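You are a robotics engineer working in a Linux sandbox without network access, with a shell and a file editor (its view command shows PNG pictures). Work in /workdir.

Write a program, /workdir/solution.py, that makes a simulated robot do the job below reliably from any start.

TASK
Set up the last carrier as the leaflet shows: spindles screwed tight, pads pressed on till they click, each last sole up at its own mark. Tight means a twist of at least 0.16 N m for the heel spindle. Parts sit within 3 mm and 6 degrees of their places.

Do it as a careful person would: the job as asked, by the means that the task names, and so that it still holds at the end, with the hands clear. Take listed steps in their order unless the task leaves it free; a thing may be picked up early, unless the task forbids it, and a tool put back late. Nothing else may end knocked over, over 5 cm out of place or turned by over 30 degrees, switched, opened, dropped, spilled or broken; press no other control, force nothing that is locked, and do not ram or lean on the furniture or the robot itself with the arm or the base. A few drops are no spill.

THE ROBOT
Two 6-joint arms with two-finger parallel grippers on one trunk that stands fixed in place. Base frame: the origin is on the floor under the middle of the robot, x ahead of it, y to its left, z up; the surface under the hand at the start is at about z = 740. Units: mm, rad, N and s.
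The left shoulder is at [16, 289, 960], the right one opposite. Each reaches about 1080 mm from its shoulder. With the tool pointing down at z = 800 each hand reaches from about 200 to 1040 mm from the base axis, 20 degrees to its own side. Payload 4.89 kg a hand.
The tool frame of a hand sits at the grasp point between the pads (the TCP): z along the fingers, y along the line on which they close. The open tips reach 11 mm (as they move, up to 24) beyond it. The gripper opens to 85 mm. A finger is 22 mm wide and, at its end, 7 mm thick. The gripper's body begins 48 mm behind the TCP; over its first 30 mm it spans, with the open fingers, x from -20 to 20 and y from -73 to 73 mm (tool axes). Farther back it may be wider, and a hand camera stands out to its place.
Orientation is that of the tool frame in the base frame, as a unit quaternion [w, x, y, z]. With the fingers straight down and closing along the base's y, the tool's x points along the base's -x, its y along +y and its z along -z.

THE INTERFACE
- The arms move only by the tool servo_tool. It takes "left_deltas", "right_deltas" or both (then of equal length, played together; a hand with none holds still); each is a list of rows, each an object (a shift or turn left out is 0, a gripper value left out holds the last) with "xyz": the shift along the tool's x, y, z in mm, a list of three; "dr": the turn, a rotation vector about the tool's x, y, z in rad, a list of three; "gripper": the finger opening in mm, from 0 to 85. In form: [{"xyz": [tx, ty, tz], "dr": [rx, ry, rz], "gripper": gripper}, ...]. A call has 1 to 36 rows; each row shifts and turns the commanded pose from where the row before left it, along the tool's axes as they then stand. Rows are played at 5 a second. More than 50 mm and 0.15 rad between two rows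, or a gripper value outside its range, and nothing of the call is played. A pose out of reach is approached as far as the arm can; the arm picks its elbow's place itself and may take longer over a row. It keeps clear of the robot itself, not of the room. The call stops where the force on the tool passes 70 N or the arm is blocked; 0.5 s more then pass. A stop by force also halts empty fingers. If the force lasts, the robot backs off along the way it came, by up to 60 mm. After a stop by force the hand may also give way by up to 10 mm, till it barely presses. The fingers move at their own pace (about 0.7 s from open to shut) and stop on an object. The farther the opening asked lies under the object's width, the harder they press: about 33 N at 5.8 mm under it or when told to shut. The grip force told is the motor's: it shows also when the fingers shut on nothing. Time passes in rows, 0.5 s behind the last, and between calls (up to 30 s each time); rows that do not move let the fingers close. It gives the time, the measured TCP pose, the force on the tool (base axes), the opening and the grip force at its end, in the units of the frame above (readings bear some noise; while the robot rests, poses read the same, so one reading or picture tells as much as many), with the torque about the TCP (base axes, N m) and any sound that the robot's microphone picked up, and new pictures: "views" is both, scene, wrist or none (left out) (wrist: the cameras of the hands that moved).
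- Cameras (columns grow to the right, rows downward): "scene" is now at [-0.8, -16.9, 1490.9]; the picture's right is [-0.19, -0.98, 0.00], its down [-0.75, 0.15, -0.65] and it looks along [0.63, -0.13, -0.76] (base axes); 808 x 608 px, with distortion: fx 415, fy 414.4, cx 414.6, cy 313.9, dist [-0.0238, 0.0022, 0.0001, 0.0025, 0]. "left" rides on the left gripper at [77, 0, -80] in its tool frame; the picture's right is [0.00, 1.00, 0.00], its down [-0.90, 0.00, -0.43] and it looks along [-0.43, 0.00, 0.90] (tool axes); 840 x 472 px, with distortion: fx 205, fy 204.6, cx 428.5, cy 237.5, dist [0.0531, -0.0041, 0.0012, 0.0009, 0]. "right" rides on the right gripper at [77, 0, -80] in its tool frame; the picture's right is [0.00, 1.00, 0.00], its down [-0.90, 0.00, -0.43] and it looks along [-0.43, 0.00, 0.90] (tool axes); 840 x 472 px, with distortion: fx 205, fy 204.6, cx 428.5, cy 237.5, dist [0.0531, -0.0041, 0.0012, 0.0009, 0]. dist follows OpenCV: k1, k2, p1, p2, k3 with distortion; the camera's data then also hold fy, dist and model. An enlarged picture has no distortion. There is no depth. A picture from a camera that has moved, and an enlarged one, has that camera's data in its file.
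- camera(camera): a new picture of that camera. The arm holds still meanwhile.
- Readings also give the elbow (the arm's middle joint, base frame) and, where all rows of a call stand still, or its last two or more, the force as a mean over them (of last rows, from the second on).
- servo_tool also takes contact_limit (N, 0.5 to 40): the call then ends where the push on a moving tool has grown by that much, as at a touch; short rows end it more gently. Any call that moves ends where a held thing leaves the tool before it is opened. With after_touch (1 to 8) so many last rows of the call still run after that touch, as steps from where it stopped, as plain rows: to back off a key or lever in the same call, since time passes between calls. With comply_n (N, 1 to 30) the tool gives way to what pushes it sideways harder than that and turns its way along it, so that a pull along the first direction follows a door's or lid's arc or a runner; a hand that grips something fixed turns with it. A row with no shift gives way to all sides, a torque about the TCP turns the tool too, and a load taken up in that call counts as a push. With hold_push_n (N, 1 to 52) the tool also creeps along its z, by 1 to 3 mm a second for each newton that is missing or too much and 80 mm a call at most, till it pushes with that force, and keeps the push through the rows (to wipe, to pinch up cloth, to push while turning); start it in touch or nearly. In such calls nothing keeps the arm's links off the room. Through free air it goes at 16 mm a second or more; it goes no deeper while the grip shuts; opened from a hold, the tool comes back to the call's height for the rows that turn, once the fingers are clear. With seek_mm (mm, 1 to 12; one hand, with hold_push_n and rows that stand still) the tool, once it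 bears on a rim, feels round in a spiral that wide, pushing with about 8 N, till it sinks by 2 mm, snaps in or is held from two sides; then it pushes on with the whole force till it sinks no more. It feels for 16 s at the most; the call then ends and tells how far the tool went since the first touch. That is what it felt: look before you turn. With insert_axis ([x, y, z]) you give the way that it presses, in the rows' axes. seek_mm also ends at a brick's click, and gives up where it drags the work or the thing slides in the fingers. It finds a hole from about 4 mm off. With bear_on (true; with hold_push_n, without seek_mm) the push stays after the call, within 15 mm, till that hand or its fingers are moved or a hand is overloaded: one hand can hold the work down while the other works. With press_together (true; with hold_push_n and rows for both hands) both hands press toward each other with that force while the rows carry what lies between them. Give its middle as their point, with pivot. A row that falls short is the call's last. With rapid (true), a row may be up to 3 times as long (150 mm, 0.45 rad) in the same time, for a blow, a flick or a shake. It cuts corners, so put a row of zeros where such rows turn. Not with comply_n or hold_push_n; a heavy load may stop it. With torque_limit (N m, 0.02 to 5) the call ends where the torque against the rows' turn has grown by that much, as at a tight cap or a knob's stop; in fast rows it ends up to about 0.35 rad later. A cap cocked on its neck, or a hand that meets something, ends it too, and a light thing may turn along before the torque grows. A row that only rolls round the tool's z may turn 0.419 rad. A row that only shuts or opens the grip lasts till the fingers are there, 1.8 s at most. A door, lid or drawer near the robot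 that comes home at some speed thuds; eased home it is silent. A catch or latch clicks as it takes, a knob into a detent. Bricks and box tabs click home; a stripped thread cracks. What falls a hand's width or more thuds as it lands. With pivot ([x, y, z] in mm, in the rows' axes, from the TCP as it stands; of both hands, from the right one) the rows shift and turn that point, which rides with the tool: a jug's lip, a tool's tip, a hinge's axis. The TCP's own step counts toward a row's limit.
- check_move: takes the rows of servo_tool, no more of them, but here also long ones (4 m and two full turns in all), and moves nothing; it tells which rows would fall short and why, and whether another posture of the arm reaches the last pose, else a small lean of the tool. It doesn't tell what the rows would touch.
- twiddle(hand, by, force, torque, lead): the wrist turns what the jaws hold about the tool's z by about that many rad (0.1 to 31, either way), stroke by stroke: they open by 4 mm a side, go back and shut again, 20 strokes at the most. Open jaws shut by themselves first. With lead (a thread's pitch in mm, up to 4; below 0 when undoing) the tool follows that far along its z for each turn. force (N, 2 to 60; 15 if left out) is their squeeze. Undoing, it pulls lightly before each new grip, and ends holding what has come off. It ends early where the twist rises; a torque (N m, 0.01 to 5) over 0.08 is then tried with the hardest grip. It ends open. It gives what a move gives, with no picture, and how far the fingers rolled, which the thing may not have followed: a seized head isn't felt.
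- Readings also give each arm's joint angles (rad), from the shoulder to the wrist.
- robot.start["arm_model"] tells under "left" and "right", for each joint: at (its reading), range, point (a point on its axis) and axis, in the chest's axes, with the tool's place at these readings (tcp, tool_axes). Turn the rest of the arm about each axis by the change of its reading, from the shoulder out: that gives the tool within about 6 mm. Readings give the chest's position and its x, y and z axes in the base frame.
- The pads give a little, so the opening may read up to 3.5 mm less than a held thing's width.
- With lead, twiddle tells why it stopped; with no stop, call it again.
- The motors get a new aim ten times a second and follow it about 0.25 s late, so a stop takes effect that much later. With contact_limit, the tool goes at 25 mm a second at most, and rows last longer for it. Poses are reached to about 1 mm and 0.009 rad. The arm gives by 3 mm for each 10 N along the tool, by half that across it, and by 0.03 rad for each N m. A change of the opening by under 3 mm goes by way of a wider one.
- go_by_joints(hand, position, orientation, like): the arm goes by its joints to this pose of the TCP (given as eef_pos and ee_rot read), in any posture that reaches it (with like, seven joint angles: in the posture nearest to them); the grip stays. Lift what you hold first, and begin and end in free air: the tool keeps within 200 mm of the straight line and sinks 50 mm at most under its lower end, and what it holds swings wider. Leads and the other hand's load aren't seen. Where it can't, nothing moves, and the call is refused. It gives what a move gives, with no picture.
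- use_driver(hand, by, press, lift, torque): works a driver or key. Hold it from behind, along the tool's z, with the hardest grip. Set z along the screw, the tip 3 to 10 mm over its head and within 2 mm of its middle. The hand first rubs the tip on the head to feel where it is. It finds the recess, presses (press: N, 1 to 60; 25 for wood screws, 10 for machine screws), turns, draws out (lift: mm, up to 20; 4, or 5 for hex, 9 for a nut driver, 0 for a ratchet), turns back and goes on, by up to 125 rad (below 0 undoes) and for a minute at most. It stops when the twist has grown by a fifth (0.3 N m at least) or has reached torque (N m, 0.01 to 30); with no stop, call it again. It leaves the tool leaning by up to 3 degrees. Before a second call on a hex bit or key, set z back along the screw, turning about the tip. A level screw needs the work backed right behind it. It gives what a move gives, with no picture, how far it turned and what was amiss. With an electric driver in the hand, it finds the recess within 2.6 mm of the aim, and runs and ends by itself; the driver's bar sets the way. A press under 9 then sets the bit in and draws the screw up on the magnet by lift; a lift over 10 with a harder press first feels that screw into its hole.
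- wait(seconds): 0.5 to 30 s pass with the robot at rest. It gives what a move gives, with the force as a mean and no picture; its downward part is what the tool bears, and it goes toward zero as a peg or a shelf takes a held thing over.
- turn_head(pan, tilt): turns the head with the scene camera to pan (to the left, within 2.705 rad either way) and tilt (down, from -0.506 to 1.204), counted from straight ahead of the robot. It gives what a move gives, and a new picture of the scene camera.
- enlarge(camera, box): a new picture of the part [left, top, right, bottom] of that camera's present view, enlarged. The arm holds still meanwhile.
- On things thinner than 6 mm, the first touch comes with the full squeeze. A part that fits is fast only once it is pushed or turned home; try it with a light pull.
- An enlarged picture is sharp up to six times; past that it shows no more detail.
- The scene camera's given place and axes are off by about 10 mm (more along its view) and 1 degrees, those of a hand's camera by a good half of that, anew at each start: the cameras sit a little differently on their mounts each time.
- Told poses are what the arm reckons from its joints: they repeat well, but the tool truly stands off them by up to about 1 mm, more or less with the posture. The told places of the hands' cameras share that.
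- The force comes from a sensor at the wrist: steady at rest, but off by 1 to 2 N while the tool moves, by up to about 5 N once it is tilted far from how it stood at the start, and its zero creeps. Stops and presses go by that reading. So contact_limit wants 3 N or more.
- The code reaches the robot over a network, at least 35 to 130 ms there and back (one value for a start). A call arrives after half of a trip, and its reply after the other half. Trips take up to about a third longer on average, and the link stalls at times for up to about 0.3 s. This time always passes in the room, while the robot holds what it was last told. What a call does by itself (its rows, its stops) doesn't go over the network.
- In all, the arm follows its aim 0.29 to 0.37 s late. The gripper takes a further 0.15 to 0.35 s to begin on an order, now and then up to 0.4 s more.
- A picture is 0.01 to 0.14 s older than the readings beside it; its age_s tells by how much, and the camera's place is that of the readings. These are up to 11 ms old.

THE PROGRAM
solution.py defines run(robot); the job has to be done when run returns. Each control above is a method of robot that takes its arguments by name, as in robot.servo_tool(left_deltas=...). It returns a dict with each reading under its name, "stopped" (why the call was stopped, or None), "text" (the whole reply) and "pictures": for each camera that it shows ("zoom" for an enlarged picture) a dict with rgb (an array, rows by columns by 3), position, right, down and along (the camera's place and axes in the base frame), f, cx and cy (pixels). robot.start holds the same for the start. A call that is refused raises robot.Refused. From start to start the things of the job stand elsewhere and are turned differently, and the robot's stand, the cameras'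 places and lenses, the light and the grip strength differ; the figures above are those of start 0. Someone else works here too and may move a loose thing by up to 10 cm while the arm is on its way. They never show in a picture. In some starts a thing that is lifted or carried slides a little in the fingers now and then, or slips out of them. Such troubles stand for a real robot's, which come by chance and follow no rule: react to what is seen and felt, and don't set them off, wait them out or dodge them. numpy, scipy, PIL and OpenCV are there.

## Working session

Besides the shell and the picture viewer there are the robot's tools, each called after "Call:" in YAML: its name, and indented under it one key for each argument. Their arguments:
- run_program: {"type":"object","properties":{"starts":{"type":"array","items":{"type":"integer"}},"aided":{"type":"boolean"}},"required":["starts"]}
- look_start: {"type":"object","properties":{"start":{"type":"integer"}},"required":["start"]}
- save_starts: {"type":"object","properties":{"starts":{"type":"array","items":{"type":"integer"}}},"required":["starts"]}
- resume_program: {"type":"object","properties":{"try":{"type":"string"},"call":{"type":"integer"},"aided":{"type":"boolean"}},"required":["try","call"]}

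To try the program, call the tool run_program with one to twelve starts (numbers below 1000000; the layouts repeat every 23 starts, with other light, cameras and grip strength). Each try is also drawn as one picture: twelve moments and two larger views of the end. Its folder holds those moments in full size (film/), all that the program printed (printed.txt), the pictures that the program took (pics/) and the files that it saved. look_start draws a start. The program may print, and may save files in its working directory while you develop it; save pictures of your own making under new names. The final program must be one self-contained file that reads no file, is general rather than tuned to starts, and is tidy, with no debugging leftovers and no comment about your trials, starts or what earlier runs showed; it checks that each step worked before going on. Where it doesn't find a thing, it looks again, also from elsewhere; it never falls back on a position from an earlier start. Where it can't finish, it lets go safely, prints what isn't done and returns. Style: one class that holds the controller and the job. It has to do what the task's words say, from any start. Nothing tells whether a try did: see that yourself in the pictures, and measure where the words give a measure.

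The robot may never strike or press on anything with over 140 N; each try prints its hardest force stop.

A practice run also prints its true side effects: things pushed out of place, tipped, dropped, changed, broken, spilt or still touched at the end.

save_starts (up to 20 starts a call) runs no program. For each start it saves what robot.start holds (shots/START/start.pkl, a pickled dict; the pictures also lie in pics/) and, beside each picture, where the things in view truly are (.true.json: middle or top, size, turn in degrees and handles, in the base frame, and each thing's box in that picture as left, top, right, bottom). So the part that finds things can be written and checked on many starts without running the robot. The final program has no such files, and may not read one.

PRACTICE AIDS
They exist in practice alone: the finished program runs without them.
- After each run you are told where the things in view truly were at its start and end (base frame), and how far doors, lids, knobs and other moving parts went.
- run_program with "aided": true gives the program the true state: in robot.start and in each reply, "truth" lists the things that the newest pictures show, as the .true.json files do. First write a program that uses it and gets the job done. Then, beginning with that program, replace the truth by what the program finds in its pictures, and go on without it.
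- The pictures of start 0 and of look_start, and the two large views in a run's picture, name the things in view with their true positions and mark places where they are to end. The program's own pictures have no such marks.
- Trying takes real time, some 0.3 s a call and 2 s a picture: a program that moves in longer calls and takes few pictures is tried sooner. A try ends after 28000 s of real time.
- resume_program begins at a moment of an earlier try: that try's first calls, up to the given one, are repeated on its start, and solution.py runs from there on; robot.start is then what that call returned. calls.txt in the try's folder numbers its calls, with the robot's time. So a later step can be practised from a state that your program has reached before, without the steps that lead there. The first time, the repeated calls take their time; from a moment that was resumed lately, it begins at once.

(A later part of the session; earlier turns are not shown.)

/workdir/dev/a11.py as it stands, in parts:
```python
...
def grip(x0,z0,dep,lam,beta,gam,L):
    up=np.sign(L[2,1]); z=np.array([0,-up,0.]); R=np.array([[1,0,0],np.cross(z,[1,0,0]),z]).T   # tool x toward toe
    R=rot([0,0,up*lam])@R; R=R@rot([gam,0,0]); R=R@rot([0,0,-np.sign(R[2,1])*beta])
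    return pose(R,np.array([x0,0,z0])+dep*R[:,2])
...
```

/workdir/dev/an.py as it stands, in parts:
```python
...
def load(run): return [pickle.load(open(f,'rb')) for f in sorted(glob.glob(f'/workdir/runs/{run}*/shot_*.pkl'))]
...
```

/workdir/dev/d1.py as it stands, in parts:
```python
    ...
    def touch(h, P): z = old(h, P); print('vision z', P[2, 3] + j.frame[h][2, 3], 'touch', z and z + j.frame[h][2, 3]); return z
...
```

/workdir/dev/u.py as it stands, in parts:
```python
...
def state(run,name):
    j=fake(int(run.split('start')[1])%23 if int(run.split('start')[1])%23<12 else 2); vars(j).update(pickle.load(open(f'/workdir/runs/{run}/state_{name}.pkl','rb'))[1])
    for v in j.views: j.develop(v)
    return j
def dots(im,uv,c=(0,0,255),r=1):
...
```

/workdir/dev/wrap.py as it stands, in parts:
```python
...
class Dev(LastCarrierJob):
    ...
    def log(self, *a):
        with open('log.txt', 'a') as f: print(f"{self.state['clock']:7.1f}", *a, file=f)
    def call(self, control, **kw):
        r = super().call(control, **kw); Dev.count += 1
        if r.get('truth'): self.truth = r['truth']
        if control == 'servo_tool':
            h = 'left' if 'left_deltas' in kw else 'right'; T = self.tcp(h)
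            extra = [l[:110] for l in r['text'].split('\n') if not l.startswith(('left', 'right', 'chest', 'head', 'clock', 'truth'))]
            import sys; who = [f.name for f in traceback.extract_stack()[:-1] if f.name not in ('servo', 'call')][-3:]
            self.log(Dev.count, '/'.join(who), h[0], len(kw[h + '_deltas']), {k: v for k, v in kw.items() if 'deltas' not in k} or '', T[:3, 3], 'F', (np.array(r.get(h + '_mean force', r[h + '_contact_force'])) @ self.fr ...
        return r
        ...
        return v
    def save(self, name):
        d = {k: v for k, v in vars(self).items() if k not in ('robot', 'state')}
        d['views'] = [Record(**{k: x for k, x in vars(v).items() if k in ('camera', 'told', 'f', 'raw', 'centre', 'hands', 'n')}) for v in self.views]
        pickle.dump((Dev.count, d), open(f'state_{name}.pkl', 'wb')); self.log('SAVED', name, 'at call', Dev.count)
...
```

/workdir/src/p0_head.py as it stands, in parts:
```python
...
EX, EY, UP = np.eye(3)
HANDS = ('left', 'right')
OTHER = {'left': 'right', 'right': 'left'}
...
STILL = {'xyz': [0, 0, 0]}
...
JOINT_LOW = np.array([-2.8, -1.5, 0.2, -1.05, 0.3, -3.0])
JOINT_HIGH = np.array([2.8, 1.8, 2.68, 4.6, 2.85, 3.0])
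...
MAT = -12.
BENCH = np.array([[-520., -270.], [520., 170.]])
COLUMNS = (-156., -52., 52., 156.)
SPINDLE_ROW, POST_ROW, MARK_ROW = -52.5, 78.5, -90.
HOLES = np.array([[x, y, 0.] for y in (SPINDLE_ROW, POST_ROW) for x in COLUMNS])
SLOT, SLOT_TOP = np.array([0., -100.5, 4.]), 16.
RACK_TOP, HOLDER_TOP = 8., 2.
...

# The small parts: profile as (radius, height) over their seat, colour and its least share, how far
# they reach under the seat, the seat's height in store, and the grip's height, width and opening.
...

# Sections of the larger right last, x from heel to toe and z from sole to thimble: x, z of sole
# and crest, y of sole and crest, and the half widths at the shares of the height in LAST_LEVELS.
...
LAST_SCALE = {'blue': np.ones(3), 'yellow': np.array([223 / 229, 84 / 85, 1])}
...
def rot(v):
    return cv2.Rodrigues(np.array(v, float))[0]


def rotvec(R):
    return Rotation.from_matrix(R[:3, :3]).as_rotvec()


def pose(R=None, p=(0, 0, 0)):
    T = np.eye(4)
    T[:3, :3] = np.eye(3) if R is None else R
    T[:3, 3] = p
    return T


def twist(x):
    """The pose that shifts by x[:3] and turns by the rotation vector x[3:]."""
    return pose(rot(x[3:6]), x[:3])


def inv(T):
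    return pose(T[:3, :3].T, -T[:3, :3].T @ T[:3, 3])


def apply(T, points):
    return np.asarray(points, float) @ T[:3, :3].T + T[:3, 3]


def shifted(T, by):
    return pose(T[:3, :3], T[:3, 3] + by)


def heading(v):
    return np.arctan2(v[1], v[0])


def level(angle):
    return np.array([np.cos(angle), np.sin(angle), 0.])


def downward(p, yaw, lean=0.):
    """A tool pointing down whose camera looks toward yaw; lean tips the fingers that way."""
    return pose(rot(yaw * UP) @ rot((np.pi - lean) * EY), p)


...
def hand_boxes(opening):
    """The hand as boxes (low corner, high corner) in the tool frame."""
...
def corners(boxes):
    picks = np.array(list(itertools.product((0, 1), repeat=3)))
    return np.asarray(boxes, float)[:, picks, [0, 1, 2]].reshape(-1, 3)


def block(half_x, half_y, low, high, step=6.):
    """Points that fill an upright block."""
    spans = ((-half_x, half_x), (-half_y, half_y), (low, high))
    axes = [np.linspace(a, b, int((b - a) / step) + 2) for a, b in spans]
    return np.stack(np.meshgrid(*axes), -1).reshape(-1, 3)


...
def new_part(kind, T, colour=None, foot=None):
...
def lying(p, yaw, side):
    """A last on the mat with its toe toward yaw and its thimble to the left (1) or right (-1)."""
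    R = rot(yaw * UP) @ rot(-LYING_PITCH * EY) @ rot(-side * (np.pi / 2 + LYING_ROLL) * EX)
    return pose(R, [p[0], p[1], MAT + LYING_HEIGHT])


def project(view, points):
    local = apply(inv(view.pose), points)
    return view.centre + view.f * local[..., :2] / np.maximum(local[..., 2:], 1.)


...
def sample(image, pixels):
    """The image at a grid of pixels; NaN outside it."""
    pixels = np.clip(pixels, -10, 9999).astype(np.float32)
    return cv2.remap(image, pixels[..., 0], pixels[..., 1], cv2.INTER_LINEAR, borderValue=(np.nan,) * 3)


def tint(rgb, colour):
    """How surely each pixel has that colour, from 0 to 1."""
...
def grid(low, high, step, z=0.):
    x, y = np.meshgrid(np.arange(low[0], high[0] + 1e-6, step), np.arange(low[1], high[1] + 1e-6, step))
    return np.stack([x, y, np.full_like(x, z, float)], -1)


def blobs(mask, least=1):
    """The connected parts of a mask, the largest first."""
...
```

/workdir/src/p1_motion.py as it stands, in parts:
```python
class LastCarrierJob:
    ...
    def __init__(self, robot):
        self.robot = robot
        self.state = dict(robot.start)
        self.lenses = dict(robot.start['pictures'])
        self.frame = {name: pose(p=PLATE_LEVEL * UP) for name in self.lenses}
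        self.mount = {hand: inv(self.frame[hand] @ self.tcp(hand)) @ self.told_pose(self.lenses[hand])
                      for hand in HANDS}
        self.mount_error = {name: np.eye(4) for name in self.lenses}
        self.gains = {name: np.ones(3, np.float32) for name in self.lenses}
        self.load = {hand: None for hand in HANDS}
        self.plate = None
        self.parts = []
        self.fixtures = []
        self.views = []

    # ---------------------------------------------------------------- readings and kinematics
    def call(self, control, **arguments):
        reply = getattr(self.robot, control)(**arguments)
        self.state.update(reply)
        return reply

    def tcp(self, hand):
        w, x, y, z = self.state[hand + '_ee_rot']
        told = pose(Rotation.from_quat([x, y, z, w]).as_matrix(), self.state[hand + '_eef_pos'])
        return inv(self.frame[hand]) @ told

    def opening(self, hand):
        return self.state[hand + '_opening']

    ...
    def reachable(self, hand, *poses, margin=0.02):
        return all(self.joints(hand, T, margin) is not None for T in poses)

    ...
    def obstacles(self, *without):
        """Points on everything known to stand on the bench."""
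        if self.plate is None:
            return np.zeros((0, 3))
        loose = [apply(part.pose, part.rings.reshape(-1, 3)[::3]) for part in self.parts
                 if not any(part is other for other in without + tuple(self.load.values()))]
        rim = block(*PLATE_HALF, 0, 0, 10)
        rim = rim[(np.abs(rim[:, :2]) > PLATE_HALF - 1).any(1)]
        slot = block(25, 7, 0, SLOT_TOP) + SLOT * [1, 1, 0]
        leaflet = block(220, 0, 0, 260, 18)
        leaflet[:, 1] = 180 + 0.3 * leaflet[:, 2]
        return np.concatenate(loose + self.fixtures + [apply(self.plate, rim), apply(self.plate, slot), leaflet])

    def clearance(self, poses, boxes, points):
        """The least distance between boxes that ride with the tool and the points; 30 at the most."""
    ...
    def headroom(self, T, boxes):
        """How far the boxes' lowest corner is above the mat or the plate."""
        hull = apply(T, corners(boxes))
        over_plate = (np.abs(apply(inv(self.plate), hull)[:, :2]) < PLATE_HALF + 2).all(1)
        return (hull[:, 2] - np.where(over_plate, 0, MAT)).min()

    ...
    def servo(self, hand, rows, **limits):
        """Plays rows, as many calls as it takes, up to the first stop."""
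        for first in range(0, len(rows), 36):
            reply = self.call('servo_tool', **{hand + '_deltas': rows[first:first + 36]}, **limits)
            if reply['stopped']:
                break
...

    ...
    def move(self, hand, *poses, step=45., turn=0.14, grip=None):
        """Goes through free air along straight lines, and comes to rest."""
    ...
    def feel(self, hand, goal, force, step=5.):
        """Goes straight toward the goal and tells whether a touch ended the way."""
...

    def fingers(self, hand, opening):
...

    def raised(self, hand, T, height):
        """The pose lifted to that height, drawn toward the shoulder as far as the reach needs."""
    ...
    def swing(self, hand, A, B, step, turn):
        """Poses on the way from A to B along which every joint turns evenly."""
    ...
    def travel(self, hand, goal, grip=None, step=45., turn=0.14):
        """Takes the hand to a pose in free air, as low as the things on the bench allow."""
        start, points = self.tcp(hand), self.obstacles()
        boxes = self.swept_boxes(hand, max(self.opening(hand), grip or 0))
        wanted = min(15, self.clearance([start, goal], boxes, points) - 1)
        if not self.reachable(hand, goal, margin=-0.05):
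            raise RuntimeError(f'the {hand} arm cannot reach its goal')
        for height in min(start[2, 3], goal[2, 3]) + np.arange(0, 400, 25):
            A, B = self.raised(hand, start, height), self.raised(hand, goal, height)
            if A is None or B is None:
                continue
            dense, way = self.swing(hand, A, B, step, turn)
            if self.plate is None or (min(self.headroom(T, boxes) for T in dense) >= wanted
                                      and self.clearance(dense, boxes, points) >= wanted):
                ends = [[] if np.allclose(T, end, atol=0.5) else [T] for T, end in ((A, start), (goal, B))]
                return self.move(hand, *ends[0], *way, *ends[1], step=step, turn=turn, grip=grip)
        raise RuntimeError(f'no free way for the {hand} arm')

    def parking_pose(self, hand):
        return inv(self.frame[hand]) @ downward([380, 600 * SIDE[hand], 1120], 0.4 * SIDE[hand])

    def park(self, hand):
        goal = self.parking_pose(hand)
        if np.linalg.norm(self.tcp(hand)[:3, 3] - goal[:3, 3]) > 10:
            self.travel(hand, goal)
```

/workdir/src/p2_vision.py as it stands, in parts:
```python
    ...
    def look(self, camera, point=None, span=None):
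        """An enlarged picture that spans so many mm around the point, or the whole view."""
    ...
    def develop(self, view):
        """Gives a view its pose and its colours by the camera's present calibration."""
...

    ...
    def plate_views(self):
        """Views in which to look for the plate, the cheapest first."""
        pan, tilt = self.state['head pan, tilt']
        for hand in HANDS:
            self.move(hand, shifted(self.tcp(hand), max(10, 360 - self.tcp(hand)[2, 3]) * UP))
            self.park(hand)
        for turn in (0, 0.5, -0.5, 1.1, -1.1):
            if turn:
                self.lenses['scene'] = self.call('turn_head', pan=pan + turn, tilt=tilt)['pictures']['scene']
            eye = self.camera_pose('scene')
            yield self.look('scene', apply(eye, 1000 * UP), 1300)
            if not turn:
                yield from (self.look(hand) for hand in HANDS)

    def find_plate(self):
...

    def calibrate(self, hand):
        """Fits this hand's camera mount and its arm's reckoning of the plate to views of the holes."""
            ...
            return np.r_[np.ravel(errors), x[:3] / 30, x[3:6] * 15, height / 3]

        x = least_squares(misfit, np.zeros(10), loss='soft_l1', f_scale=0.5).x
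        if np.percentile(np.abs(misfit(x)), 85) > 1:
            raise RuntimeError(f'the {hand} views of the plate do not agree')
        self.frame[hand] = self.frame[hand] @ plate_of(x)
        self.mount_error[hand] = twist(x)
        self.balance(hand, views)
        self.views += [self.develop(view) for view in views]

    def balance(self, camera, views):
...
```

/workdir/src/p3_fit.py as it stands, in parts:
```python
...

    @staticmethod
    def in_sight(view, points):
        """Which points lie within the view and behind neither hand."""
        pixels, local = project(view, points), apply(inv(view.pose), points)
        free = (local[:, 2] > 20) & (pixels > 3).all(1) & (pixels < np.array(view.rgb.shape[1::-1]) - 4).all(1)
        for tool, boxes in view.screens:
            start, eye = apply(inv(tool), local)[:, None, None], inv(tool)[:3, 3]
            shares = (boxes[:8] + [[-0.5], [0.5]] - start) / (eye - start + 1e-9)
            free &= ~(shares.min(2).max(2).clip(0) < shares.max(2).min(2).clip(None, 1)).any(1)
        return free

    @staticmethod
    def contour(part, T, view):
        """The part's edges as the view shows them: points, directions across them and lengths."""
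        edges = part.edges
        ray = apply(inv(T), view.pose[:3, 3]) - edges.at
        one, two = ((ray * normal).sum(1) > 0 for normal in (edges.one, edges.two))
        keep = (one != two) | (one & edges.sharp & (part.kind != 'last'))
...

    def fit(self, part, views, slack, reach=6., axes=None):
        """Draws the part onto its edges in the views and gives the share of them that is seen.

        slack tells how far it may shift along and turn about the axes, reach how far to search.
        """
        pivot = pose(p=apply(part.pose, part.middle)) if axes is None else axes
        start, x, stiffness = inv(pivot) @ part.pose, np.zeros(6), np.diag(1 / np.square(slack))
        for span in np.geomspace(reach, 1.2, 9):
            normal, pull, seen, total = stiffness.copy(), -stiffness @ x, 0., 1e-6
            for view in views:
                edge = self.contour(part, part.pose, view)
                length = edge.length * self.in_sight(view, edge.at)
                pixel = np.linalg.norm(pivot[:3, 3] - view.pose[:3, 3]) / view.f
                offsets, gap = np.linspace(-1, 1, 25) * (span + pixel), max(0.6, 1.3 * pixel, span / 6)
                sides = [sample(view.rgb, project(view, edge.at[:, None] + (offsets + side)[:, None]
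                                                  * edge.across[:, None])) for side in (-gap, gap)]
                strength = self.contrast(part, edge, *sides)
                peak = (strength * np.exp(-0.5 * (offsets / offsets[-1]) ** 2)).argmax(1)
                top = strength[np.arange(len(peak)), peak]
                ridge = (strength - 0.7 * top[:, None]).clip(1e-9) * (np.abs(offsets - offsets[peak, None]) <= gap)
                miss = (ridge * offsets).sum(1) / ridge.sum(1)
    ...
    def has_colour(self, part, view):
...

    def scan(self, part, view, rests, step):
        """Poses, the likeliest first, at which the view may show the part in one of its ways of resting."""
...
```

```bash
cd /workdir; python3 - <<'EOF'
s=open('src/p0_head.py').read()
a=s.index("# The small parts: profile"); b=s.index("# Sections of the larger")
s=s[:a]+'''# The small parts. profile: (radius, height) over the seat; share: the least part of its picture that
# has its colour; stub: how far it reaches under the seat; depth: how far it goes in; stored: the
# seat's height at the start; pinch: the height at which it is gripped, and how far beyond the TCP.
KINDS = {
    'spindle': Record(profile=[(12.3, 0), (14, 2), (14, 26), (12.3, 28), (5.4, 28), (5.4, 69), (3.7, 72)],
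                      colour='yellow', share=0.12, stub=10., depth=10., stored=RACK_TOP,
                      pinch=(16., 14.), width=28., opening=42.),
    'post': Record(profile=[(10, 0), (10, 63), (4, 63), (4, 69.5), (2.7, 71)],
                   colour=None, stub=11., depth=11., stored=RACK_TOP, pinch=(43., 6.), width=20., opening=36.),
    'pad': Record(profile=[(15, 3.5), (15, 16)],
                  colour='red', share=0.7, stub=0., depth=8., stored=MAT, pinch=(10., 16.), width=30., opening=44.),
    'tag': Record(profile=[(1, 0), (1, 34)], section=(20, 2), colour='orange', share=0.35,
                  stub=12., depth=12., stored=HOLDER_TOP, pinch=(22., 12.), width=4., opening=22.),
    'hole': Record(profile=[(5.4, -0.1), (5.4, 0)], colour=None),
    'slot': Record(profile=[(1, 0), (1, SLOT_TOP)], section=(25, 7), colour=None)}
LEANS = (0, 0.12, -0.12, 0.25, -0.25, 0.4, -0.4, 0.55, -0.55, 0.7, -0.7, 0.85, -0.85)
AROUND = np.arange(24) * np.pi / 12
PITCH = 1.5

'''+s[b:]
s=s.replace("SLOT, SLOT_TOP = np.array([0., -100.5, 4.]), 16.","SLOT, SLOT_TOP = np.array([0., -100., 0.]), 16.")
open('src/p0_head.py','w').write(s)

s=open('src/p1_motion.py').read()
s=s.replace("slot = block(25, 7, 0, SLOT_TOP) + SLOT * [1, 1, 0]","slot = block(25, 7, 0, SLOT_TOP) + SLOT")
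s=s.replace("        self.views = []\n","        self.marks = []\n        self.sounds = ''\n")
s=s.replace("""        self.state.update(reply)
""","""        self.state.update(reply)
        self.sounds += reply['text']
""")
s=s.replace("""            dense, way = self.swing(hand, A, B, step, turn)
""","""            dense, way = self.swing(hand, A, B, step, turn)
            for T, end in ((A, start), (B, goal)):
                dense += [shifted(end, share * (T - end)[:3, 3]) for share in np.linspace(0, 1, 12)]
""")
s=s.replace("""        wanted = min(15, self.clearance([start, goal], boxes, points) - 1)
""","""        ends = [shifted(T, rise * UP) for T in (start, goal) for rise in range(0, 100, 10)]
        wanted = min(15, self.clearance(ends, boxes, points) - 1.5)
        if self.plate is not None:
            wanted = min(wanted, *(self.headroom(T, boxes) - 1 for T in (start, goal)))
""")
s=s.replace("""                ends = [[] if np.allclose(T, end, atol=0.5) else [T] for T, end in ((A, start), (goal, B))]
                return self.move(hand, *ends[0], *way, *ends[1], step=step, turn=turn, grip=grip)""","""                up, down = ([] if np.allclose(T, end, atol=0.5) else [T] for T, end in ((A, start), (goal, B)))
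                return self.move(hand, *up, *way, *down, step=step, turn=turn, grip=grip)""")
s=s.replace("""    def parking_pose(self""","""    def rise(self, hand, by, step=30.):
        \"\"\"Lifts the hand straight up, as far as that or its reach.\"\"\"
        T = self.tcp(hand)
        heights = [height for height in np.linspace(0, by, 9) if self.reachable(hand, shifted(T, height * UP), margin=-0.05)]
        self.move(hand, shifted(T, max(heights, default=0) * UP), step=step)

    def strain(self, hand, *poses):
        \"\"\"How awkward these poses are for the arm; infinite where one is out of reach.\"\"\"
        joints = [self.joints(hand, T, 0.04) for T in poses]
        if any(q is None for q in joints):
            return np.inf
        margin = np.minimum(joints - JOINT_LOW, JOINT_HIGH - joints).min()
        return max(0, 0.35 - margin) + 0.01 * np.abs(joints[0] - self.joints(hand, self.tcp(hand), -9)).sum()

    def parking_pose(self""")
s=s.replace("""    def park(self, hand):
        goal = self.parking_pose(hand)
        if np.linalg.norm(self.tcp(hand)[:3, 3] - goal[:3, 3]) > 10:
            self.travel(hand, goal)
""","""    def parked(self, hand):
        return np.linalg.norm((self.tcp(hand) - self.parking_pose(hand))[:3, 3]) < 10

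    def park(self, hand):
        if not self.parked(hand):
            self.travel(hand, self.parking_pose(hand))
""")
open('src/p1_motion.py','w').write(s)

s=open('src/p2_vision.py').read()
s=s.replace("        self.views += [self.develop(view) for view in views]\n","        self.park(hand)\n        return [self.develop(view) for view in views]\n")
open('src/p2_vision.py','w').write(s)

s=open('src/p3_fit.py').read()
a=s.index("    @staticmethod\n    def letter")
s=s[:a]+'''    @staticmethod
    def ink(views, points):
        """How much of its outline's rectangle the letter in a patch of points fills; an R beats an L."""
        shares = []
        for view in views:
            grey = sample(view.rgb.max(2), project(view, points))
            if np.isnan(grey).any():
                continue
            for blob in blobs(grey < np.percentile(grey, (2, 70)).mean(), 60):
                x, y, w, h = blob.box
                sides = cv2.minAreaRect(np.argwhere(blob.labels == blob.index).astype(np.float32))[1]
                if (min(x, y) > 0 and x + w < grey.shape[1] and y + h < grey.shape[0]
                        and 21 < max(sides) < 55 and min(sides) > 0.42 * max(sides)):
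                    shares.append(blob.area / (sides[0] + 1) / (sides[1] + 1))
                    break
        return np.median(shares) if shares else None
'''
open('src/p3_fit.py','w').write(s)
EOF
cat > src/p4_survey.py <<'EOF'

    # ---------------------------------------------------------------- finding the parts

    def view_from_above(self, point, distance, span, turn=0.):
        """Takes a free hand's camera over the point, the picture's long side at that turn."""
        options = []
        for hand, lean, yaw in itertools.product(HANDS, LEANS[::2] + LEANS[3::4], AROUND[::2]):
            T = downward([0, 0, 0], yaw, lean)
            T = shifted(T, point - apply(T @ self.mount[hand], np.array([0, -0.33, 0.94]) * distance))
            if self.load[hand] is None and self.headroom(T, hand_boxes(85)) > 120:
                cost = abs(lean) + 0.4 * abs(np.cos(yaw - turn)) + 0.15 * self.parked(hand) + self.strain(hand, T)
                options.append((cost, hand, T))
        cost, hand, T = min(options, key=lambda option: option[0])
        if cost == np.inf:
            raise RuntimeError('no camera gets over that place')
        self.park(OTHER[hand])
        self.travel(hand, T, grip=85)
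        return self.look(hand, point, span)

    def bench_views(self):
        """Pairs of views that cover the bench, then further ones from other places."""
        for spots, turn in ((((-345, -50), (-120, -140), (120, -140), (345, -50)), 0),
                            (((-380, 20), (-300, -150), (0, -60), (300, -150), (380, 20)), 0.8),
                            (((-420, -80), (-170, 40), (0, -180), (170, 40), (420, -80)), -0.8)):
            yield [self.view_from_above(np.array([x, y, 0.]), 390, 660, turn) for x, y in spots]

    def settle(self, part, views, reach=4.):
        """Fits a part that rests on the bench, starting from its present pose."""
        if part.kind == 'last':
            return self.fit(part, views, [15, 15, 0.3, 0.01, 0.01, 0.2], 4 * reach)
        if part.kind != 'pad':
            upright = part.pose[2, 2] > 0.9
            slack = [5, 5, 0.05, 0.001, 0.001, 0.1 if part.kind == 'tag' or not upright else 0.001]
            return self.fit(part, views, slack, reach)
        spot = apply(part.pose, part.middle) * [1, 1, 0] + (MAT + part.middle[2]) * UP
        best = None
        for tilt in [np.zeros(3)] + [0.5 * level(angle) for angle in AROUND[::4]]:
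            leaning = tilt.any()
            part.pose = pose(rot(tilt), spot - 3 * leaning * UP) @ pose(p=-part.middle)
            slack = [5, 5, 0.3, 0.15, 0.15, 0.001] if leaning else [5, 5, 0.05, 0.001, 0.001, 0.001]
            quality = self.fit(part, views, slack, reach) - 0.06 * leaning
            if best is None or quality > best[0]:
                best = quality, part.pose
            if best[0] > 0.9:
                break
        part.pose = best[1]
        return best[0]

    def explained(self, part, view):
        """Whether a known part covers the middle of this one in the view."""
        middle = apply(part.pose, part.middle)
        near = 7 * view.f / np.linalg.norm(middle - view.pose[:3, 3])
        return any(np.linalg.norm(project(view, apply(other.pose, other.edges.at)) - project(view, middle),
                                  axis=1).min() < near
                   for other in self.parts if not any(other is load for load in self.load.values()))

    def rests(self, part, fallen):
        """The ways in which a part may stand or lie."""
        if part.kind == 'last':
            return [lying((0, 0), yaw, side) for yaw in AROUND for side in (1, -1)]
        if fallen and part.kind != 'pad':
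            height = MAT + part.width / 2
            return [pose(rot(yaw * UP) @ rot(np.pi / 2 * EX), height * UP) for yaw in AROUND]
        turns = AROUND[:12] - np.pi / 2 if part.kind == 'tag' else [0.]
        return [pose(rot(yaw * UP), part.stored * UP) for yaw in turns]

    def discover(self, kind, colour, count, views, fallen=False):
        """Adds parts of that kind from the views, the clearest first, till so many are known."""
        def known():
            return [part for part in self.parts if part.kind == kind and colour in (None, part.colour)]

        sightings = []
        model = new_part(kind, np.eye(4), colour, 'R')
        for view in views if len(known()) < count else ():
            tried = []
            for T in self.scan(model, view, self.rests(model, fallen), 8. if kind == 'last' else 2.):
                part = Record(**{**vars(model), 'pose': T})
                middle = apply(T, part.middle)
                if len(tried) < 12 and all(np.linalg.norm(middle - other) > part.middle[2] + 8 for other in tried):
                    tried.append(middle)
                    if not self.explained(part, view):
                        sightings.append((self.settle(part, [view]), part, view))
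        for quality, part, view in sorted(sightings, key=lambda sighting: -sighting[0]):
            if (len(known()) < count and quality > (0.6 if part.colour else 0.72)
                    and self.has_colour(part, view) and not self.explained(part, view)):
                self.parts.append(part)
        return len(known()) == count

    def read_feet(self, views):
        """Reads which last is for which foot and which mark names which; tells whether all was legible."""
        lasts = [part for part in self.parts if part.kind == 'last']
        flank = grid((-60, 0), (-15, 48), 0.5)[..., [0, 2, 1]]
        letters = [self.ink(views, apply(last.pose, flank + 18 * np.sign(last.pose[2, 1]) * EY)) for last in lasts]
        marks = []
        for x in COLUMNS:
            label = grid((x - 22, MARK_ROW - 11), (x + 22, MARK_ROW + 11), 2)
            colours = np.concatenate([sample(view.rgb, project(view, label)) for view in views])
            marks.append(Record(colour=max(LAST_SCALE, key=lambda colour: tint(colours, colour).sum()), column=x,
                                ink=self.ink(views, grid((x + 1, MARK_ROW - 12), (x + 23, MARK_ROW + 12), 0.5))))
        if None in letters + [mark.ink for mark in marks]:
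            return False
        for last, letter in zip(lasts, letters):
            last.ink = letter
        for colour, things in itertools.product(LAST_SCALE, (lasts, marks)):
            pair = sorted((thing for thing in things if thing.colour == colour), key=lambda thing: thing.ink)
            if len(pair) != 2:
                return False
            pair[0].foot, pair[1].foot = 'LR'
        for last in lasts:
            vars(last).update(vars(new_part('last', last.pose, last.colour, last.foot)))
            self.settle(last, views, 1.5)
        self.marks = marks
        return True

    def survey(self, views):
        """Finds all parts, and notes the racks that they stand in."""
        wanted = [('last', 'yellow', 2), ('last', 'blue', 2), ('pad', None, 4), ('tag', None, 1),
                  ('spindle', None, 4), ('post', None, 4)]
        for fresh in self.bench_views():
            views = views + fresh
            if all([self.discover(*what, fresh) for what in wanted]) and self.read_feet(views):
                break
        for kind in ('spindle', 'post'):
            feet = [part.pose[:3, 3] * [1, 1, 0] for part in self.parts if part.kind == kind]
            if len(feet) > 1:
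                a, b = max(itertools.combinations(feet, 2), key=lambda ends: np.linalg.norm(ends[1] - ends[0]))
                rack = block(np.linalg.norm(b - a) / 2 + 20, 18, MAT, RACK_TOP)
                self.fixtures.append(apply(pose(rot(heading(b - a) * UP), (a + b) / 2), rack))
        self.fixtures += [apply(part.pose, block(28, 12, MAT - HOLDER_TOP, 0))
                          for part in self.parts if part.kind == 'tag']

    def search(self, part):
        """Looks for a part that is no longer where it was, near that place first."""
        self.parts = [other for other in self.parts if other is not part]
        colour = part.colour if part.kind == 'last' else None
        count = 1 + sum(other.kind == part.kind and colour in (None, other.colour) for other in self.parts)
        spot = np.r_[np.clip(part.pose[:2, 3], BENCH[0] + 100, BENCH[1] - 100), 0]
        near = ([self.view_from_above(spot, 330, 560, turn)] for turn in (0, 1.2))
        for views in itertools.chain(near, self.bench_views()):
            if any(self.discover(part.kind, colour, count, views, fallen) for fallen in (False, True)):
                part.pose = self.parts.pop().pose
                self.parts.append(part)
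                return
        raise RuntimeError(f'a {part.kind} was not found again')
EOF
cat > src/p5_parts.py <<'EOF'

    # ---------------------------------------------------------------- picking and setting small parts

    def crowding(self, poses, opening, points):
        """A cost for little room around the hand at these poses; infinite where it would touch."""
        room = self.clearance(poses, hand_boxes(opening), points)
        return np.inf if room < 1.5 else 0.04 * max(0, 9 - room)

    def holds(self, hand, part):
        """The ways to grip a small part where it is, as (cost, lean, tool pose), the best first."""
        height, ahead = part.pinch
        points, options = self.obstacles(part), []
        for lean, yaw in itertools.product(LEANS, AROUND[::12] if part.kind == 'tag' else AROUND):
            T = part.pose @ downward(height * UP, yaw, lean) @ pose(p=-ahead * UP)
            floor = min(self.headroom(T, hand_boxes(width)) for width in (part.width, part.opening))
            T = shifted(T, max(0, 2.5 - floor) * UP)
            x, _, z = apply(inv(T) @ part.pose, height * UP)
            tilt, askew = np.arccos(np.clip(-T[2, 2], -1, 1)), abs(T[2, 1])
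            if tilt < 1.05 and askew < 0.14 and abs(x) < 8 and z < 22:
                cost = tilt + 2 * askew + self.strain(hand, T, shifted(T, (part.stub + 25) * UP))
                if cost < np.inf:
                    cost += self.crowding([shifted(T, rise * UP) for rise in (0, 20, 40, 60)], part.opening, points)
                if cost < np.inf:
                    options.append((cost, lean, T))
        return sorted(options, key=lambda option: option[0])

    def setting(self, hand, part, in_hand, seat):
        """The best (cost, pose of the part) for setting a part that is held like this on its seat."""
        points, best = self.obstacles(part), (np.inf, None)
        for spin in [0.] if part.kind == 'tag' else AROUND:
            goal = seat @ pose(rot(spin * UP))
            T = goal @ inv(in_hand)
            cost = np.arccos(np.clip(-T[2, 2], -1, 1)) + self.strain(hand, T, shifted(T, (part.depth + 20) * UP))
            if cost < best[0]:
                cost += self.crowding([shifted(T, rise * UP) for rise in (0, 20, 40)], part.opening, points)
            if cost < best[0] and part.kind == 'spindle':
                cost += 0.3 * max(0, 5.4 - self.stroke(hand, shifted(T, part.depth * UP), seat, 1, points))
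            if cost < best[0]:
                best = cost, goal
        return best

    def plan(self, part, seat, hands=HANDS):
        """The (cost, hand, tool pose) of the best grip with which the part gets to its seat."""
        best = (np.inf, None, None)
        for hand in hands:
            leans = set()
            for cost, lean, T in self.holds(hand, part):
                cost += 0.2 * self.parked(hand)
                if lean not in leans and cost < best[0]:
                    leans.add(lean)
                    cost += self.setting(hand, part, inv(T) @ part.pose, seat)[0]
                    best = min(best, (cost, hand, T), key=lambda option: option[0])
        return best

    def pick(self, part, choose):
        """Looks at a part from over its grip, grips it and lifts it; choose(hands) plans the grip."""
        hands = HANDS
        for _ in range(5):
            cost, hand, T = choose(hands)
            if cost == np.inf:
                raise RuntimeError(f'no way to grip the {part.kind}')
            self.park(OTHER[hand])
            hover = self.raised(hand, T, max(T[2, 3] + 60, 120))
            self.travel(hand, T if hover is None else hover, grip=part.opening)
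            before, middle = part.pose, apply(part.pose, part.middle)
            view = self.look(hand, middle, 3.2 * np.ptp(part.rings, axis=(0, 1)).max() + 50)
            if self.settle(part, [view]) < 0.55 or not self.has_colour(part, view):
                part.pose, hands = before, HANDS
                self.search(part)
                continue
            shift = apply(part.pose, part.middle) - middle
            if part.kind == 'pad' and part.pose[:3, 2] @ before[:3, 2] < 0.98:
                continue
            T = shifted(T, shift) if part.kind == 'pad' else part.pose @ inv(before) @ T
            self.move(hand, shifted(T, min(self.tcp(hand)[2, 3] - T[2, 3], 60) * UP), shifted(T, 30 * UP), step=25)
            if self.feel(hand, T, 7, step=4):
                self.rise(hand, 60)
                self.search(part)
                continue
            self.move(hand, T)
            part.in_hand = inv(self.tcp(hand)) @ part.pose
            if self.take(hand, part):
                return hand
            self.fingers(hand, part.opening)
            self.rise(hand, 60)
        raise RuntimeError(f'the {part.kind} could not be picked up')

    def take(self, hand, part):
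        """Shuts the fingers on the part and lifts it out; tells whether it came along."""
        if not self.gripping(hand, part, self.fingers(hand, max(0, part.width - 12))):
            return False
        part.source = part.pose
        if part.kind != 'last':
            middle = apply(part.in_hand, part.pinch[0] * UP)
            axis = part.in_hand[:3, 1 if part.kind == 'tag' else 2]
            square = np.cross(axis, EY) * np.sign(axis[1]) if part.kind == 'tag' else axis[1] * np.cross(EY, axis)
            part.in_hand = pose(rot(square), middle * [1, 0, 1]) @ pose(p=-middle) @ part.in_hand
        self.load[hand] = part
        self.rise(hand, part.stub + 25, step=8)
        return True

    def gripping(self, hand, part, opening):
        low, high = (50, 78) if part.kind == 'last' else (max(part.width - 4, 2), part.width + 3)
        return low < opening < high

    def check_hold(self, hand, views):
        """Makes sure that the hand still holds its part, and measures how."""
        part, tool = self.load[hand], self.tcp(hand)
        part.pose = start = tool @ part.in_hand
        if not self.gripping(hand, part, self.opening(hand)):
            self.load[hand] = None
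            raise RuntimeError(f'the {part.kind} slipped out of the fingers')
        axes = tool @ pose(p=12 * UP)
        best = self.fit(part, views, [0.4, 0.2, 0.2, 0.003, 0.02, 0.003], 2.5, axes) + 0.08, part.pose
        if best[0] < 0.8:
            for x, z, turn in itertools.product((0, -5, 5), (0, 6, 12), (0, -0.25, 0.25)):
                part.pose = axes @ twist([x, 0, z, 0, turn, 0]) @ inv(axes) @ start
                quality = self.fit(part, views, [3, 0.2, 3, 0.003, 0.15, 0.003], 5, axes)
                best = max(best, (quality, part.pose), key=lambda option: option[0])
        part.pose = best[1] if best[0] > 0.55 else start
        part.in_hand = inv(tool) @ part.pose

    def line_up(self, hand, target, height):
        """Brings the held part just over the target; gives the tool's pose with the part seated."""
        part = self.load[hand]
        for _ in range(3):
            cost, goal = self.setting(hand, part, part.in_hand, shifted(target.pose, height * UP))
            if cost == np.inf:
                raise RuntimeError(f'the {part.kind} cannot be set in as it is held')
            T = goal @ inv(part.in_hand)
            back = -50 * np.clip(0.4 + T[2, 0], 0, 1) * level(heading(T[:3, 0]))
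            hovers = [shifted(T, (part.depth + rise) * UP + share * back)
                      for rise in (35, 20) for share in (1, 0.5, 0)]
            self.travel(hand, next(hover for hover in hovers if self.reachable(hand, hover)))
            before, expected = part.in_hand, target.pose
            view = self.look(hand, (goal[:3, 3] + 2 * apply(self.tcp(hand), 10 * UP)) / 3, 220)
            self.check_hold(hand, [view])
            slack = [3, 3, 0.01, 0.001, 0.001, 0.01 if target.kind == 'slot' else 0.001]
            if self.fit(target, [view], slack, 4) < 0.5:
                target.pose = expected
            T = shifted(goal, (target.pose - expected)[:3, 3]) @ inv(part.in_hand)
            if np.linalg.norm(rotvec(inv(before) @ part.in_hand)) < 0.12 and self.reachable(hand, T, margin=0):
                self.move(hand, shifted(T, (part.depth + 16) * UP), step=25)
                self.move(hand, shifted(T, (part.depth + 4) * UP), step=6)
                return T
        raise RuntimeError(f'the {part.kind} does not stay put in the fingers')

    def pecks(self, T):
        """Poses around T at which to try an opening, the likeliest first."""
        ahead = level(heading(T[:3, 0]))
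        aside = np.cross(UP, ahead)
        for a, b in ((0, 0), (1, 0), (-1, 0), (0, 1), (0, -1), (2, 0), (-2, 0), (1.2, 1), (-1.2, -1), (1.2, -1),
                     (-1.2, 1), (3, 0), (-3, 0), (0, 2), (0, -2)):
            yield shifted(T, 1.3 * (a * ahead + b * aside))

    def insert(self, hand, T, force, enough):
        """Lowers the held part till it is in by enough mm, trying the places around where it stands on the rim."""
        part = self.load[hand]
        for spot in self.pecks(T):
            self.move(hand, shifted(spot, (part.depth + 3) * UP), step=4)
            self.feel(hand, shifted(spot, -3 * UP), force, step=2)
            if self.tcp(hand)[2, 3] - T[2, 3] < part.depth - enough:
                return
            self.move(hand, shifted(self.tcp(hand), 3 * UP))
        raise RuntimeError(f'the {part.kind} does not go in')

    def let_go(self, hand):
        part = self.load[hand]
        part.pose, self.load[hand] = self.tcp(hand) @ part.in_hand, None
        self.fingers(hand, part.opening)

    def confirm(self, hand, part, seat):
        """Backs away from a part that was set, and looks whether it sits on its seat."""
        self.rise(hand, 65)
        part.pose = seat
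        view = self.look(hand, apply(seat, part.middle), 200)
        quality = self.fit(part, [view], [2, 2, 0.05, 0.001, 0.001, 0.01], 3)
        if quality < 0.55 or np.linalg.norm((part.pose - seat)[:3, 3]) > 3:
            part.pose = seat
            raise RuntimeError(f'the {part.kind} is not seen on its seat')
        part.placed = True

    def fetch(self, kind, seat):
        """Picks up the free part of that kind that suits the seat; the hardest to reach goes first."""
        free = [part for part in self.parts if part.kind == kind and not part.placed]
        costs = [self.plan(part, seat)[0] for part in free]
        if min(costs, default=np.inf) == np.inf:
            raise RuntimeError(f'no {kind} can be brought there')
        part = free[int(np.argmin(costs))]
        return self.pick(part, lambda hands: self.plan(part, seat, hands)), part

    # ---------------------------------------------------------------- spindles

    def stroke(self, hand, T, seat, sense, points):
        """How far the tool can go round the seat's axis from T, clockwise for sense 1."""
        boxes = hand_boxes(KINDS['spindle'].opening)
        for angle in np.arange(0, 6.2, 0.15):
            turned = seat @ pose(rot(-sense * (angle + 0.15) * UP)) @ inv(seat) @ T
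            if not self.reachable(hand, turned, margin=0.04) or self.clearance([turned], boxes, points) < 3:
                return angle
        return angle

    def turning_rows(self, hand, seat, angle, feed):
        """Rows that take the tool clockwise round the seat's axis and down by feed mm a turn."""
        T = self.tcp(hand)
        upright = T[2, 2] < -0.9995
        count = int(np.ceil(abs(angle) / (0.41 if upright else 0.14)))
        step = angle / count
        if upright:
            return [{'dr': [0, 0, step], 'xyz': [0, 0, feed * step / 2 / np.pi]}] * count
        screw = pose(rot(-step * UP), -feed * step / 2 / np.pi * UP)
        return self.rows((T, seat @ screw @ inv(seat) @ T), 50, 0.15) * count

    def lifting_force(self, hand):
        return self.call('servo_tool', **{hand + '_deltas': [STILL] * 3})[hand + '_contact_force'][2]

    def engage(self, hand, T):
        """Starts the held spindle's thread, which shows in that it then resists a light pull."""
        part = self.load[hand]
        points = self.obstacles()
        for spot in self.pecks(T):
            over = shifted(spot, (part.depth + 3) * UP)
            self.move(hand, over, step=4)
            free = self.lifting_force(hand)
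            if not self.feel(hand, shifted(spot, 4 * UP), 4, step=1.5):
                raise RuntimeError('the spindle does not meet the plate')
            seat = pose(p=apply(self.tcp(hand) @ part.in_hand, [0, 0, 0]) * [1, 1, 0])
            angle = self.stroke(hand, self.tcp(hand), seat, 1, points)
            press = {'xyz': (-1.2 * UP @ self.tcp(hand)[:3, :3]).tolist()}
            self.servo(hand, [press] + self.turning_rows(hand, seat, angle, 0.8 * PITCH))
            low = self.tcp(hand)
            self.servo(hand, [{'xyz': (1.2 * UP @ low[:3, :3]).tolist()}] * 3)
            if self.lifting_force(hand) < free - 3:
                self.servo(hand, [{'xyz': (-2.4 * UP @ low[:3, :3]).tolist()}, STILL])
                return
            self.move(hand, shifted(low, 6 * UP))
            self.servo(hand, self.turning_rows(hand, seat, -angle, 0) + [STILL])
        raise RuntimeError('the thread does not catch')

    def screw_home(self, hand, part, seat):
        """Runs a started spindle down, stroke by stroke, and tightens it."""
        points, (height, ahead) = self.obstacles(part), part.pinch
        options = []
        for lean, yaw in itertools.product(LEANS[:7], AROUND):
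            T = downward(apply(part.pose, height * UP) * UP + seat[:3, 3], yaw, lean) @ pose(p=-ahead * UP)
            if self.reachable(hand, T, shifted(T, 10 * UP), margin=0.04) and not (options and options[-1][0] > 5.5):
                options.append((self.stroke(hand, T, seat, 1, points) - abs(lean), T))
                options.sort(key=lambda option: option[0])
        if not options or options[-1][0] < 1:
            raise RuntimeError('no room to turn the spindle')
        start = options[-1][1]
        angle, top = self.stroke(hand, start, seat, 1, points), start[2, 3]
        if abs(start[2, 2] - self.tcp(hand)[2, 2]) > 0.002 or start[2, 2] > -0.9995:
            self.rise(hand, 25)
            self.travel(hand, shifted(start, 10 * UP))
        else:
            self.wind_back(hand, seat, start)
        self.move(hand, start, step=5)
        for _ in range(int(55 / angle) + 1):
            self.fingers(hand, part.width - 3.5)
            tight = self.servo(hand, self.turning_rows(hand, seat, angle, PITCH), torque_limit=0.1)['stopped']
            sunk = top - self.tcp(hand)[2, 3]
            self.fingers(hand, part.width + 9)
            start = shifted(start, (max(top - sunk, top - part.depth) - start[2, 3]) * UP)
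            self.wind_back(hand, seat, start)
            self.move(hand, start, step=5)
            if (tight and sunk > 5 or sunk > part.depth - 1.5) and self.tighten(hand, part, seat):
                return
        raise RuntimeError('the spindle does not get tight')

    def wind_back(self, hand, seat, start):
        angle = (heading(start[:3, 1]) - heading(self.tcp(hand)[:3, 1]) + 0.2) % (2 * np.pi) - 0.2
        if angle > 0.05:
            self.servo(hand, self.turning_rows(hand, seat, -angle, 0))

    def tighten(self, hand, part, seat):
        """Twists with the hardest grip, step by step; tells whether the twist came up."""
        zero = np.mean([self.servo(hand, [STILL])[hand + '_moment'][2] for _ in range(3)])
        start = self.tcp(hand)
        self.fingers(hand, part.width - 12)
        twists = [0.]
        while len(twists) < 22 and np.mean(twists[-2:]) < 0.27:
            rows = self.turning_rows(hand, seat, 0.02 if max(twists) > 0.1 else 0.04, PITCH)
            twists.append(self.servo(hand, rows + [STILL])[hand + '_moment'][2] - zero)
            if len(twists) > 8 and max(twists) < 0.1:
                break
        self.fingers(hand, part.width + 9)
        if np.mean(sorted(twists)[-3:]) > 0.21 or np.mean(twists[-2:]) >= 0.27:
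            return True
        self.move(hand, start)
        return False

    def set_spindle(self, column):
        hole = new_part('hole', pose(p=[column, SPINDLE_ROW, 0]))
        hand, part = self.fetch('spindle', hole.pose)
        self.engage(hand, self.line_up(hand, hole, 0))
        self.let_go(hand)
        seat = pose(p=(hole.pose[:3, 3] + part.pose[:3, 3]) * [0.5, 0.5, 0])
        self.screw_home(hand, part, seat)
        self.confirm(hand, part, seat)

    # ---------------------------------------------------------------- posts, pads and the tag

    def set_post(self, column):
        hole = new_part('hole', pose(p=[column, POST_ROW, 0]))
        hand, part = self.fetch('post', hole.pose)
        self.insert(hand, self.line_up(hand, hole, 0), 9, 8)
        self.let_go(hand)
        self.confirm(hand, part, hole.pose)

    def standing(self, kind, x, y):
        for part in self.parts:
            if part.kind == kind and part.placed and np.linalg.norm(part.pose[:2, 3] - [x, y]) < 20:
                return part
        raise RuntimeError(f'its {kind} is missing')

    def set_pad(self, column):
        post = self.standing('post', column, POST_ROW)
        shoulder = post.profile[1][1]
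        hand, part = self.fetch('pad', shifted(post.pose, shoulder * UP))
        T = self.line_up(hand, post, shoulder)
        self.sounds = ''
        self.insert(hand, T, 14, 2.5)
        self.let_go(hand)
        part.pose = shifted(post.pose, shoulder * UP)
        self.press_pad(hand, part)
        self.confirm(hand, part, part.pose)

    def press_pad(self, hand, pad):
        """Presses a pad home with the finger tips, till it clicks."""
        tips = corners(hand_boxes(6)[[0, 4]])
        T = self.tcp(hand)
        lowest = apply(T, tips)
        lowest = lowest[lowest[:, 2] < lowest[:, 2].min() + 1.5].mean(0)
        T = shifted(T, apply(pad.pose, pad.profile[-1][1] * UP) - lowest)
        self.rise(hand, T[2, 3] + 16 - self.tcp(hand)[2, 3])
        self.move(hand, shifted(T, 16 * UP), grip=6)
        self.move(hand, shifted(T, 9 * UP))
        for _ in range(3):
            self.feel(hand, shifted(T, -18 * UP), 40, step=2)
            if 'click' in self.sounds:
                self.move(hand, shifted(T, 10 * UP))
                self.fingers(hand, 60)
                return
        raise RuntimeError('the pad did not click')

    def set_tag(self):
        slot = new_part('slot', pose(p=SLOT))
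        hand, part = self.fetch('tag', shifted(slot.pose, SLOT_TOP * UP))
        self.insert(hand, self.line_up(hand, slot, SLOT_TOP), 6, 9)
        self.let_go(hand)
        self.confirm(hand, part, shifted(slot.pose, SLOT_TOP * UP))
EOF
python3 - <<'EOF'
s=open('/workdir/dev/wrap.py').read()
a=s.index("    def save(")
s=s[:a]+'''    def fit(self, part, views, slack, reach=6., axes=None):
        T0 = part.pose; q = super().fit(part, views, slack, reach, axes); who = [f.name for f in traceback.extract_stack()[:-1]]
        if 'discover' not in who:
            self.log('  fit', who[-1], part.kind, f'{q:.2f}', part.pose[:3, 3], 'moved', apply(part.pose, part.middle) - apply(T0, part.middle), rotvec(part.pose @ inv(T0)))
            self.fits.append((getattr(views[0], 'n', 0), who[-1], part.kind, part.colour, getattr(part, 'foot', None), part.pose, q)); pickle.dump(self.fits, open('fits.pkl', 'wb'))
        return q
    fits = []
    def save(self, name):
        d = {k: v for k, v in vars(self).items() if k not in ('robot', 'state')}
        pickle.dump((Dev.count, d), open(f'state_{name}.pkl', 'wb')); self.log('SAVED', name, 'at call', Dev.count); print('saved', name, Dev.count, 't', self.state['clock'])
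    def restore(self, path):
        Dev.count, d = pickle.load(open(path, 'rb')); vars(self).update(d)
'''
s=s.replace("extra = [l[:110] for l in r['text'].split('\\n') if not l.startswith(('left', 'right', 'chest', 'head', 'clock', 'truth'))]","extra = [l[:90] for l in r['text'].split('\\n') if not l.startswith(('left_', 'right_', 'chest', 'head', 'clock', 'truth'))]")
open('/workdir/dev/wrap.py','w').write(s)
s=open('/workdir/dev/u.py').read()
s=s.replace("    for v in j.views: j.develop(v)\n","")
open('/workdir/dev/u.py','w').write(s)
EOF
cat > dev/d2.py <<'EOF'
def run(robot):
    j = Dev(robot); t = time.time()
    j.find_plate(); views = j.calibrate('left') + j.calibrate('right')
    print([j.frame[h][:3, 3] for h in HANDS]); j.survey(views)
    for p in j.parts: j.log(p.kind, p.colour, getattr(p, 'foot', ''), p.pose[:3, 3], p.pose[:3, 2])
    print(len(j.parts), [(m.colour, m.foot, round(m.ink, 2)) for m in j.marks]); j.save('survey')
    for name, step, args in [('s', j.set_spindle, (x,)) for x in (-156, 52)] + [('p', j.set_post, (x,)) for x in (-156, 52)] + [('d', j.set_pad, (x,)) for x in (-156, 52)] + [('t', j.set_tag, ())]:
        try: step(*args); j.save(name + str(args))
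        except RuntimeError as e:
            print(name, args, 'FAILED', e); j.log('FAILED', e)
            for h in HANDS:
                if j.load[h]: j.let_go(h)
                j.rise(h, 40)
    print('wall', time.time() - t)
EOF
./build.sh dev/d2.py; grep -n "mean\|contact_force" runs/012_start0/calls.txt | head -3; head -c 1500 runs/012_start0/calls.txt
```

```text
1319 solution.py
1 1.8 s servo_tool
2 5.5 s servo_tool
3 7.1 s servo_tool
4 9.9 s servo_tool
5 9.9 s enlarge
6 15.3 s servo_tool
7 15.4 s enlarge
8 18.8 s servo_tool
9 18.9 s enlarge
10 22.4 s servo_tool
11 22.5 s enlarge
12 25.9 s servo_tool
13 26.0 s enlarge
14 31.6 s servo_tool
15 33.4 s servo_tool
16 36.2 s servo_tool
17 38.0 s servo_tool
18 41.6 s servo_tool
19 41.8 s enlarge
20 43.6 s servo_tool
21 43.7 s enlarge
22 46.1 s servo_tool
23 46.1 s enlarge
24 50.5 s servo_tool
25 55.1 s servo_tool
26 55.2 s enlarge
27 58.7 s servo_tool
28 58.8 s enlarge
29 62.3 s servo_tool
30 62.4 s enlarge
31 65.6 s servo_tool
32 65.7 s enlarge
33 71.3 s servo_tool
34 73.0 s servo_tool
35 75.7 s servo_tool
36 77.4 s servo_tool
37 80.5 s servo_tool
38 80.6 s enlarge
39 83.0 s servo_tool
40 83.1 s enlarge
41 84.9 s servo_tool
42 85.0 s enlarge
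43 87.8 s servo_tool
44 87.9 s enlarge
```

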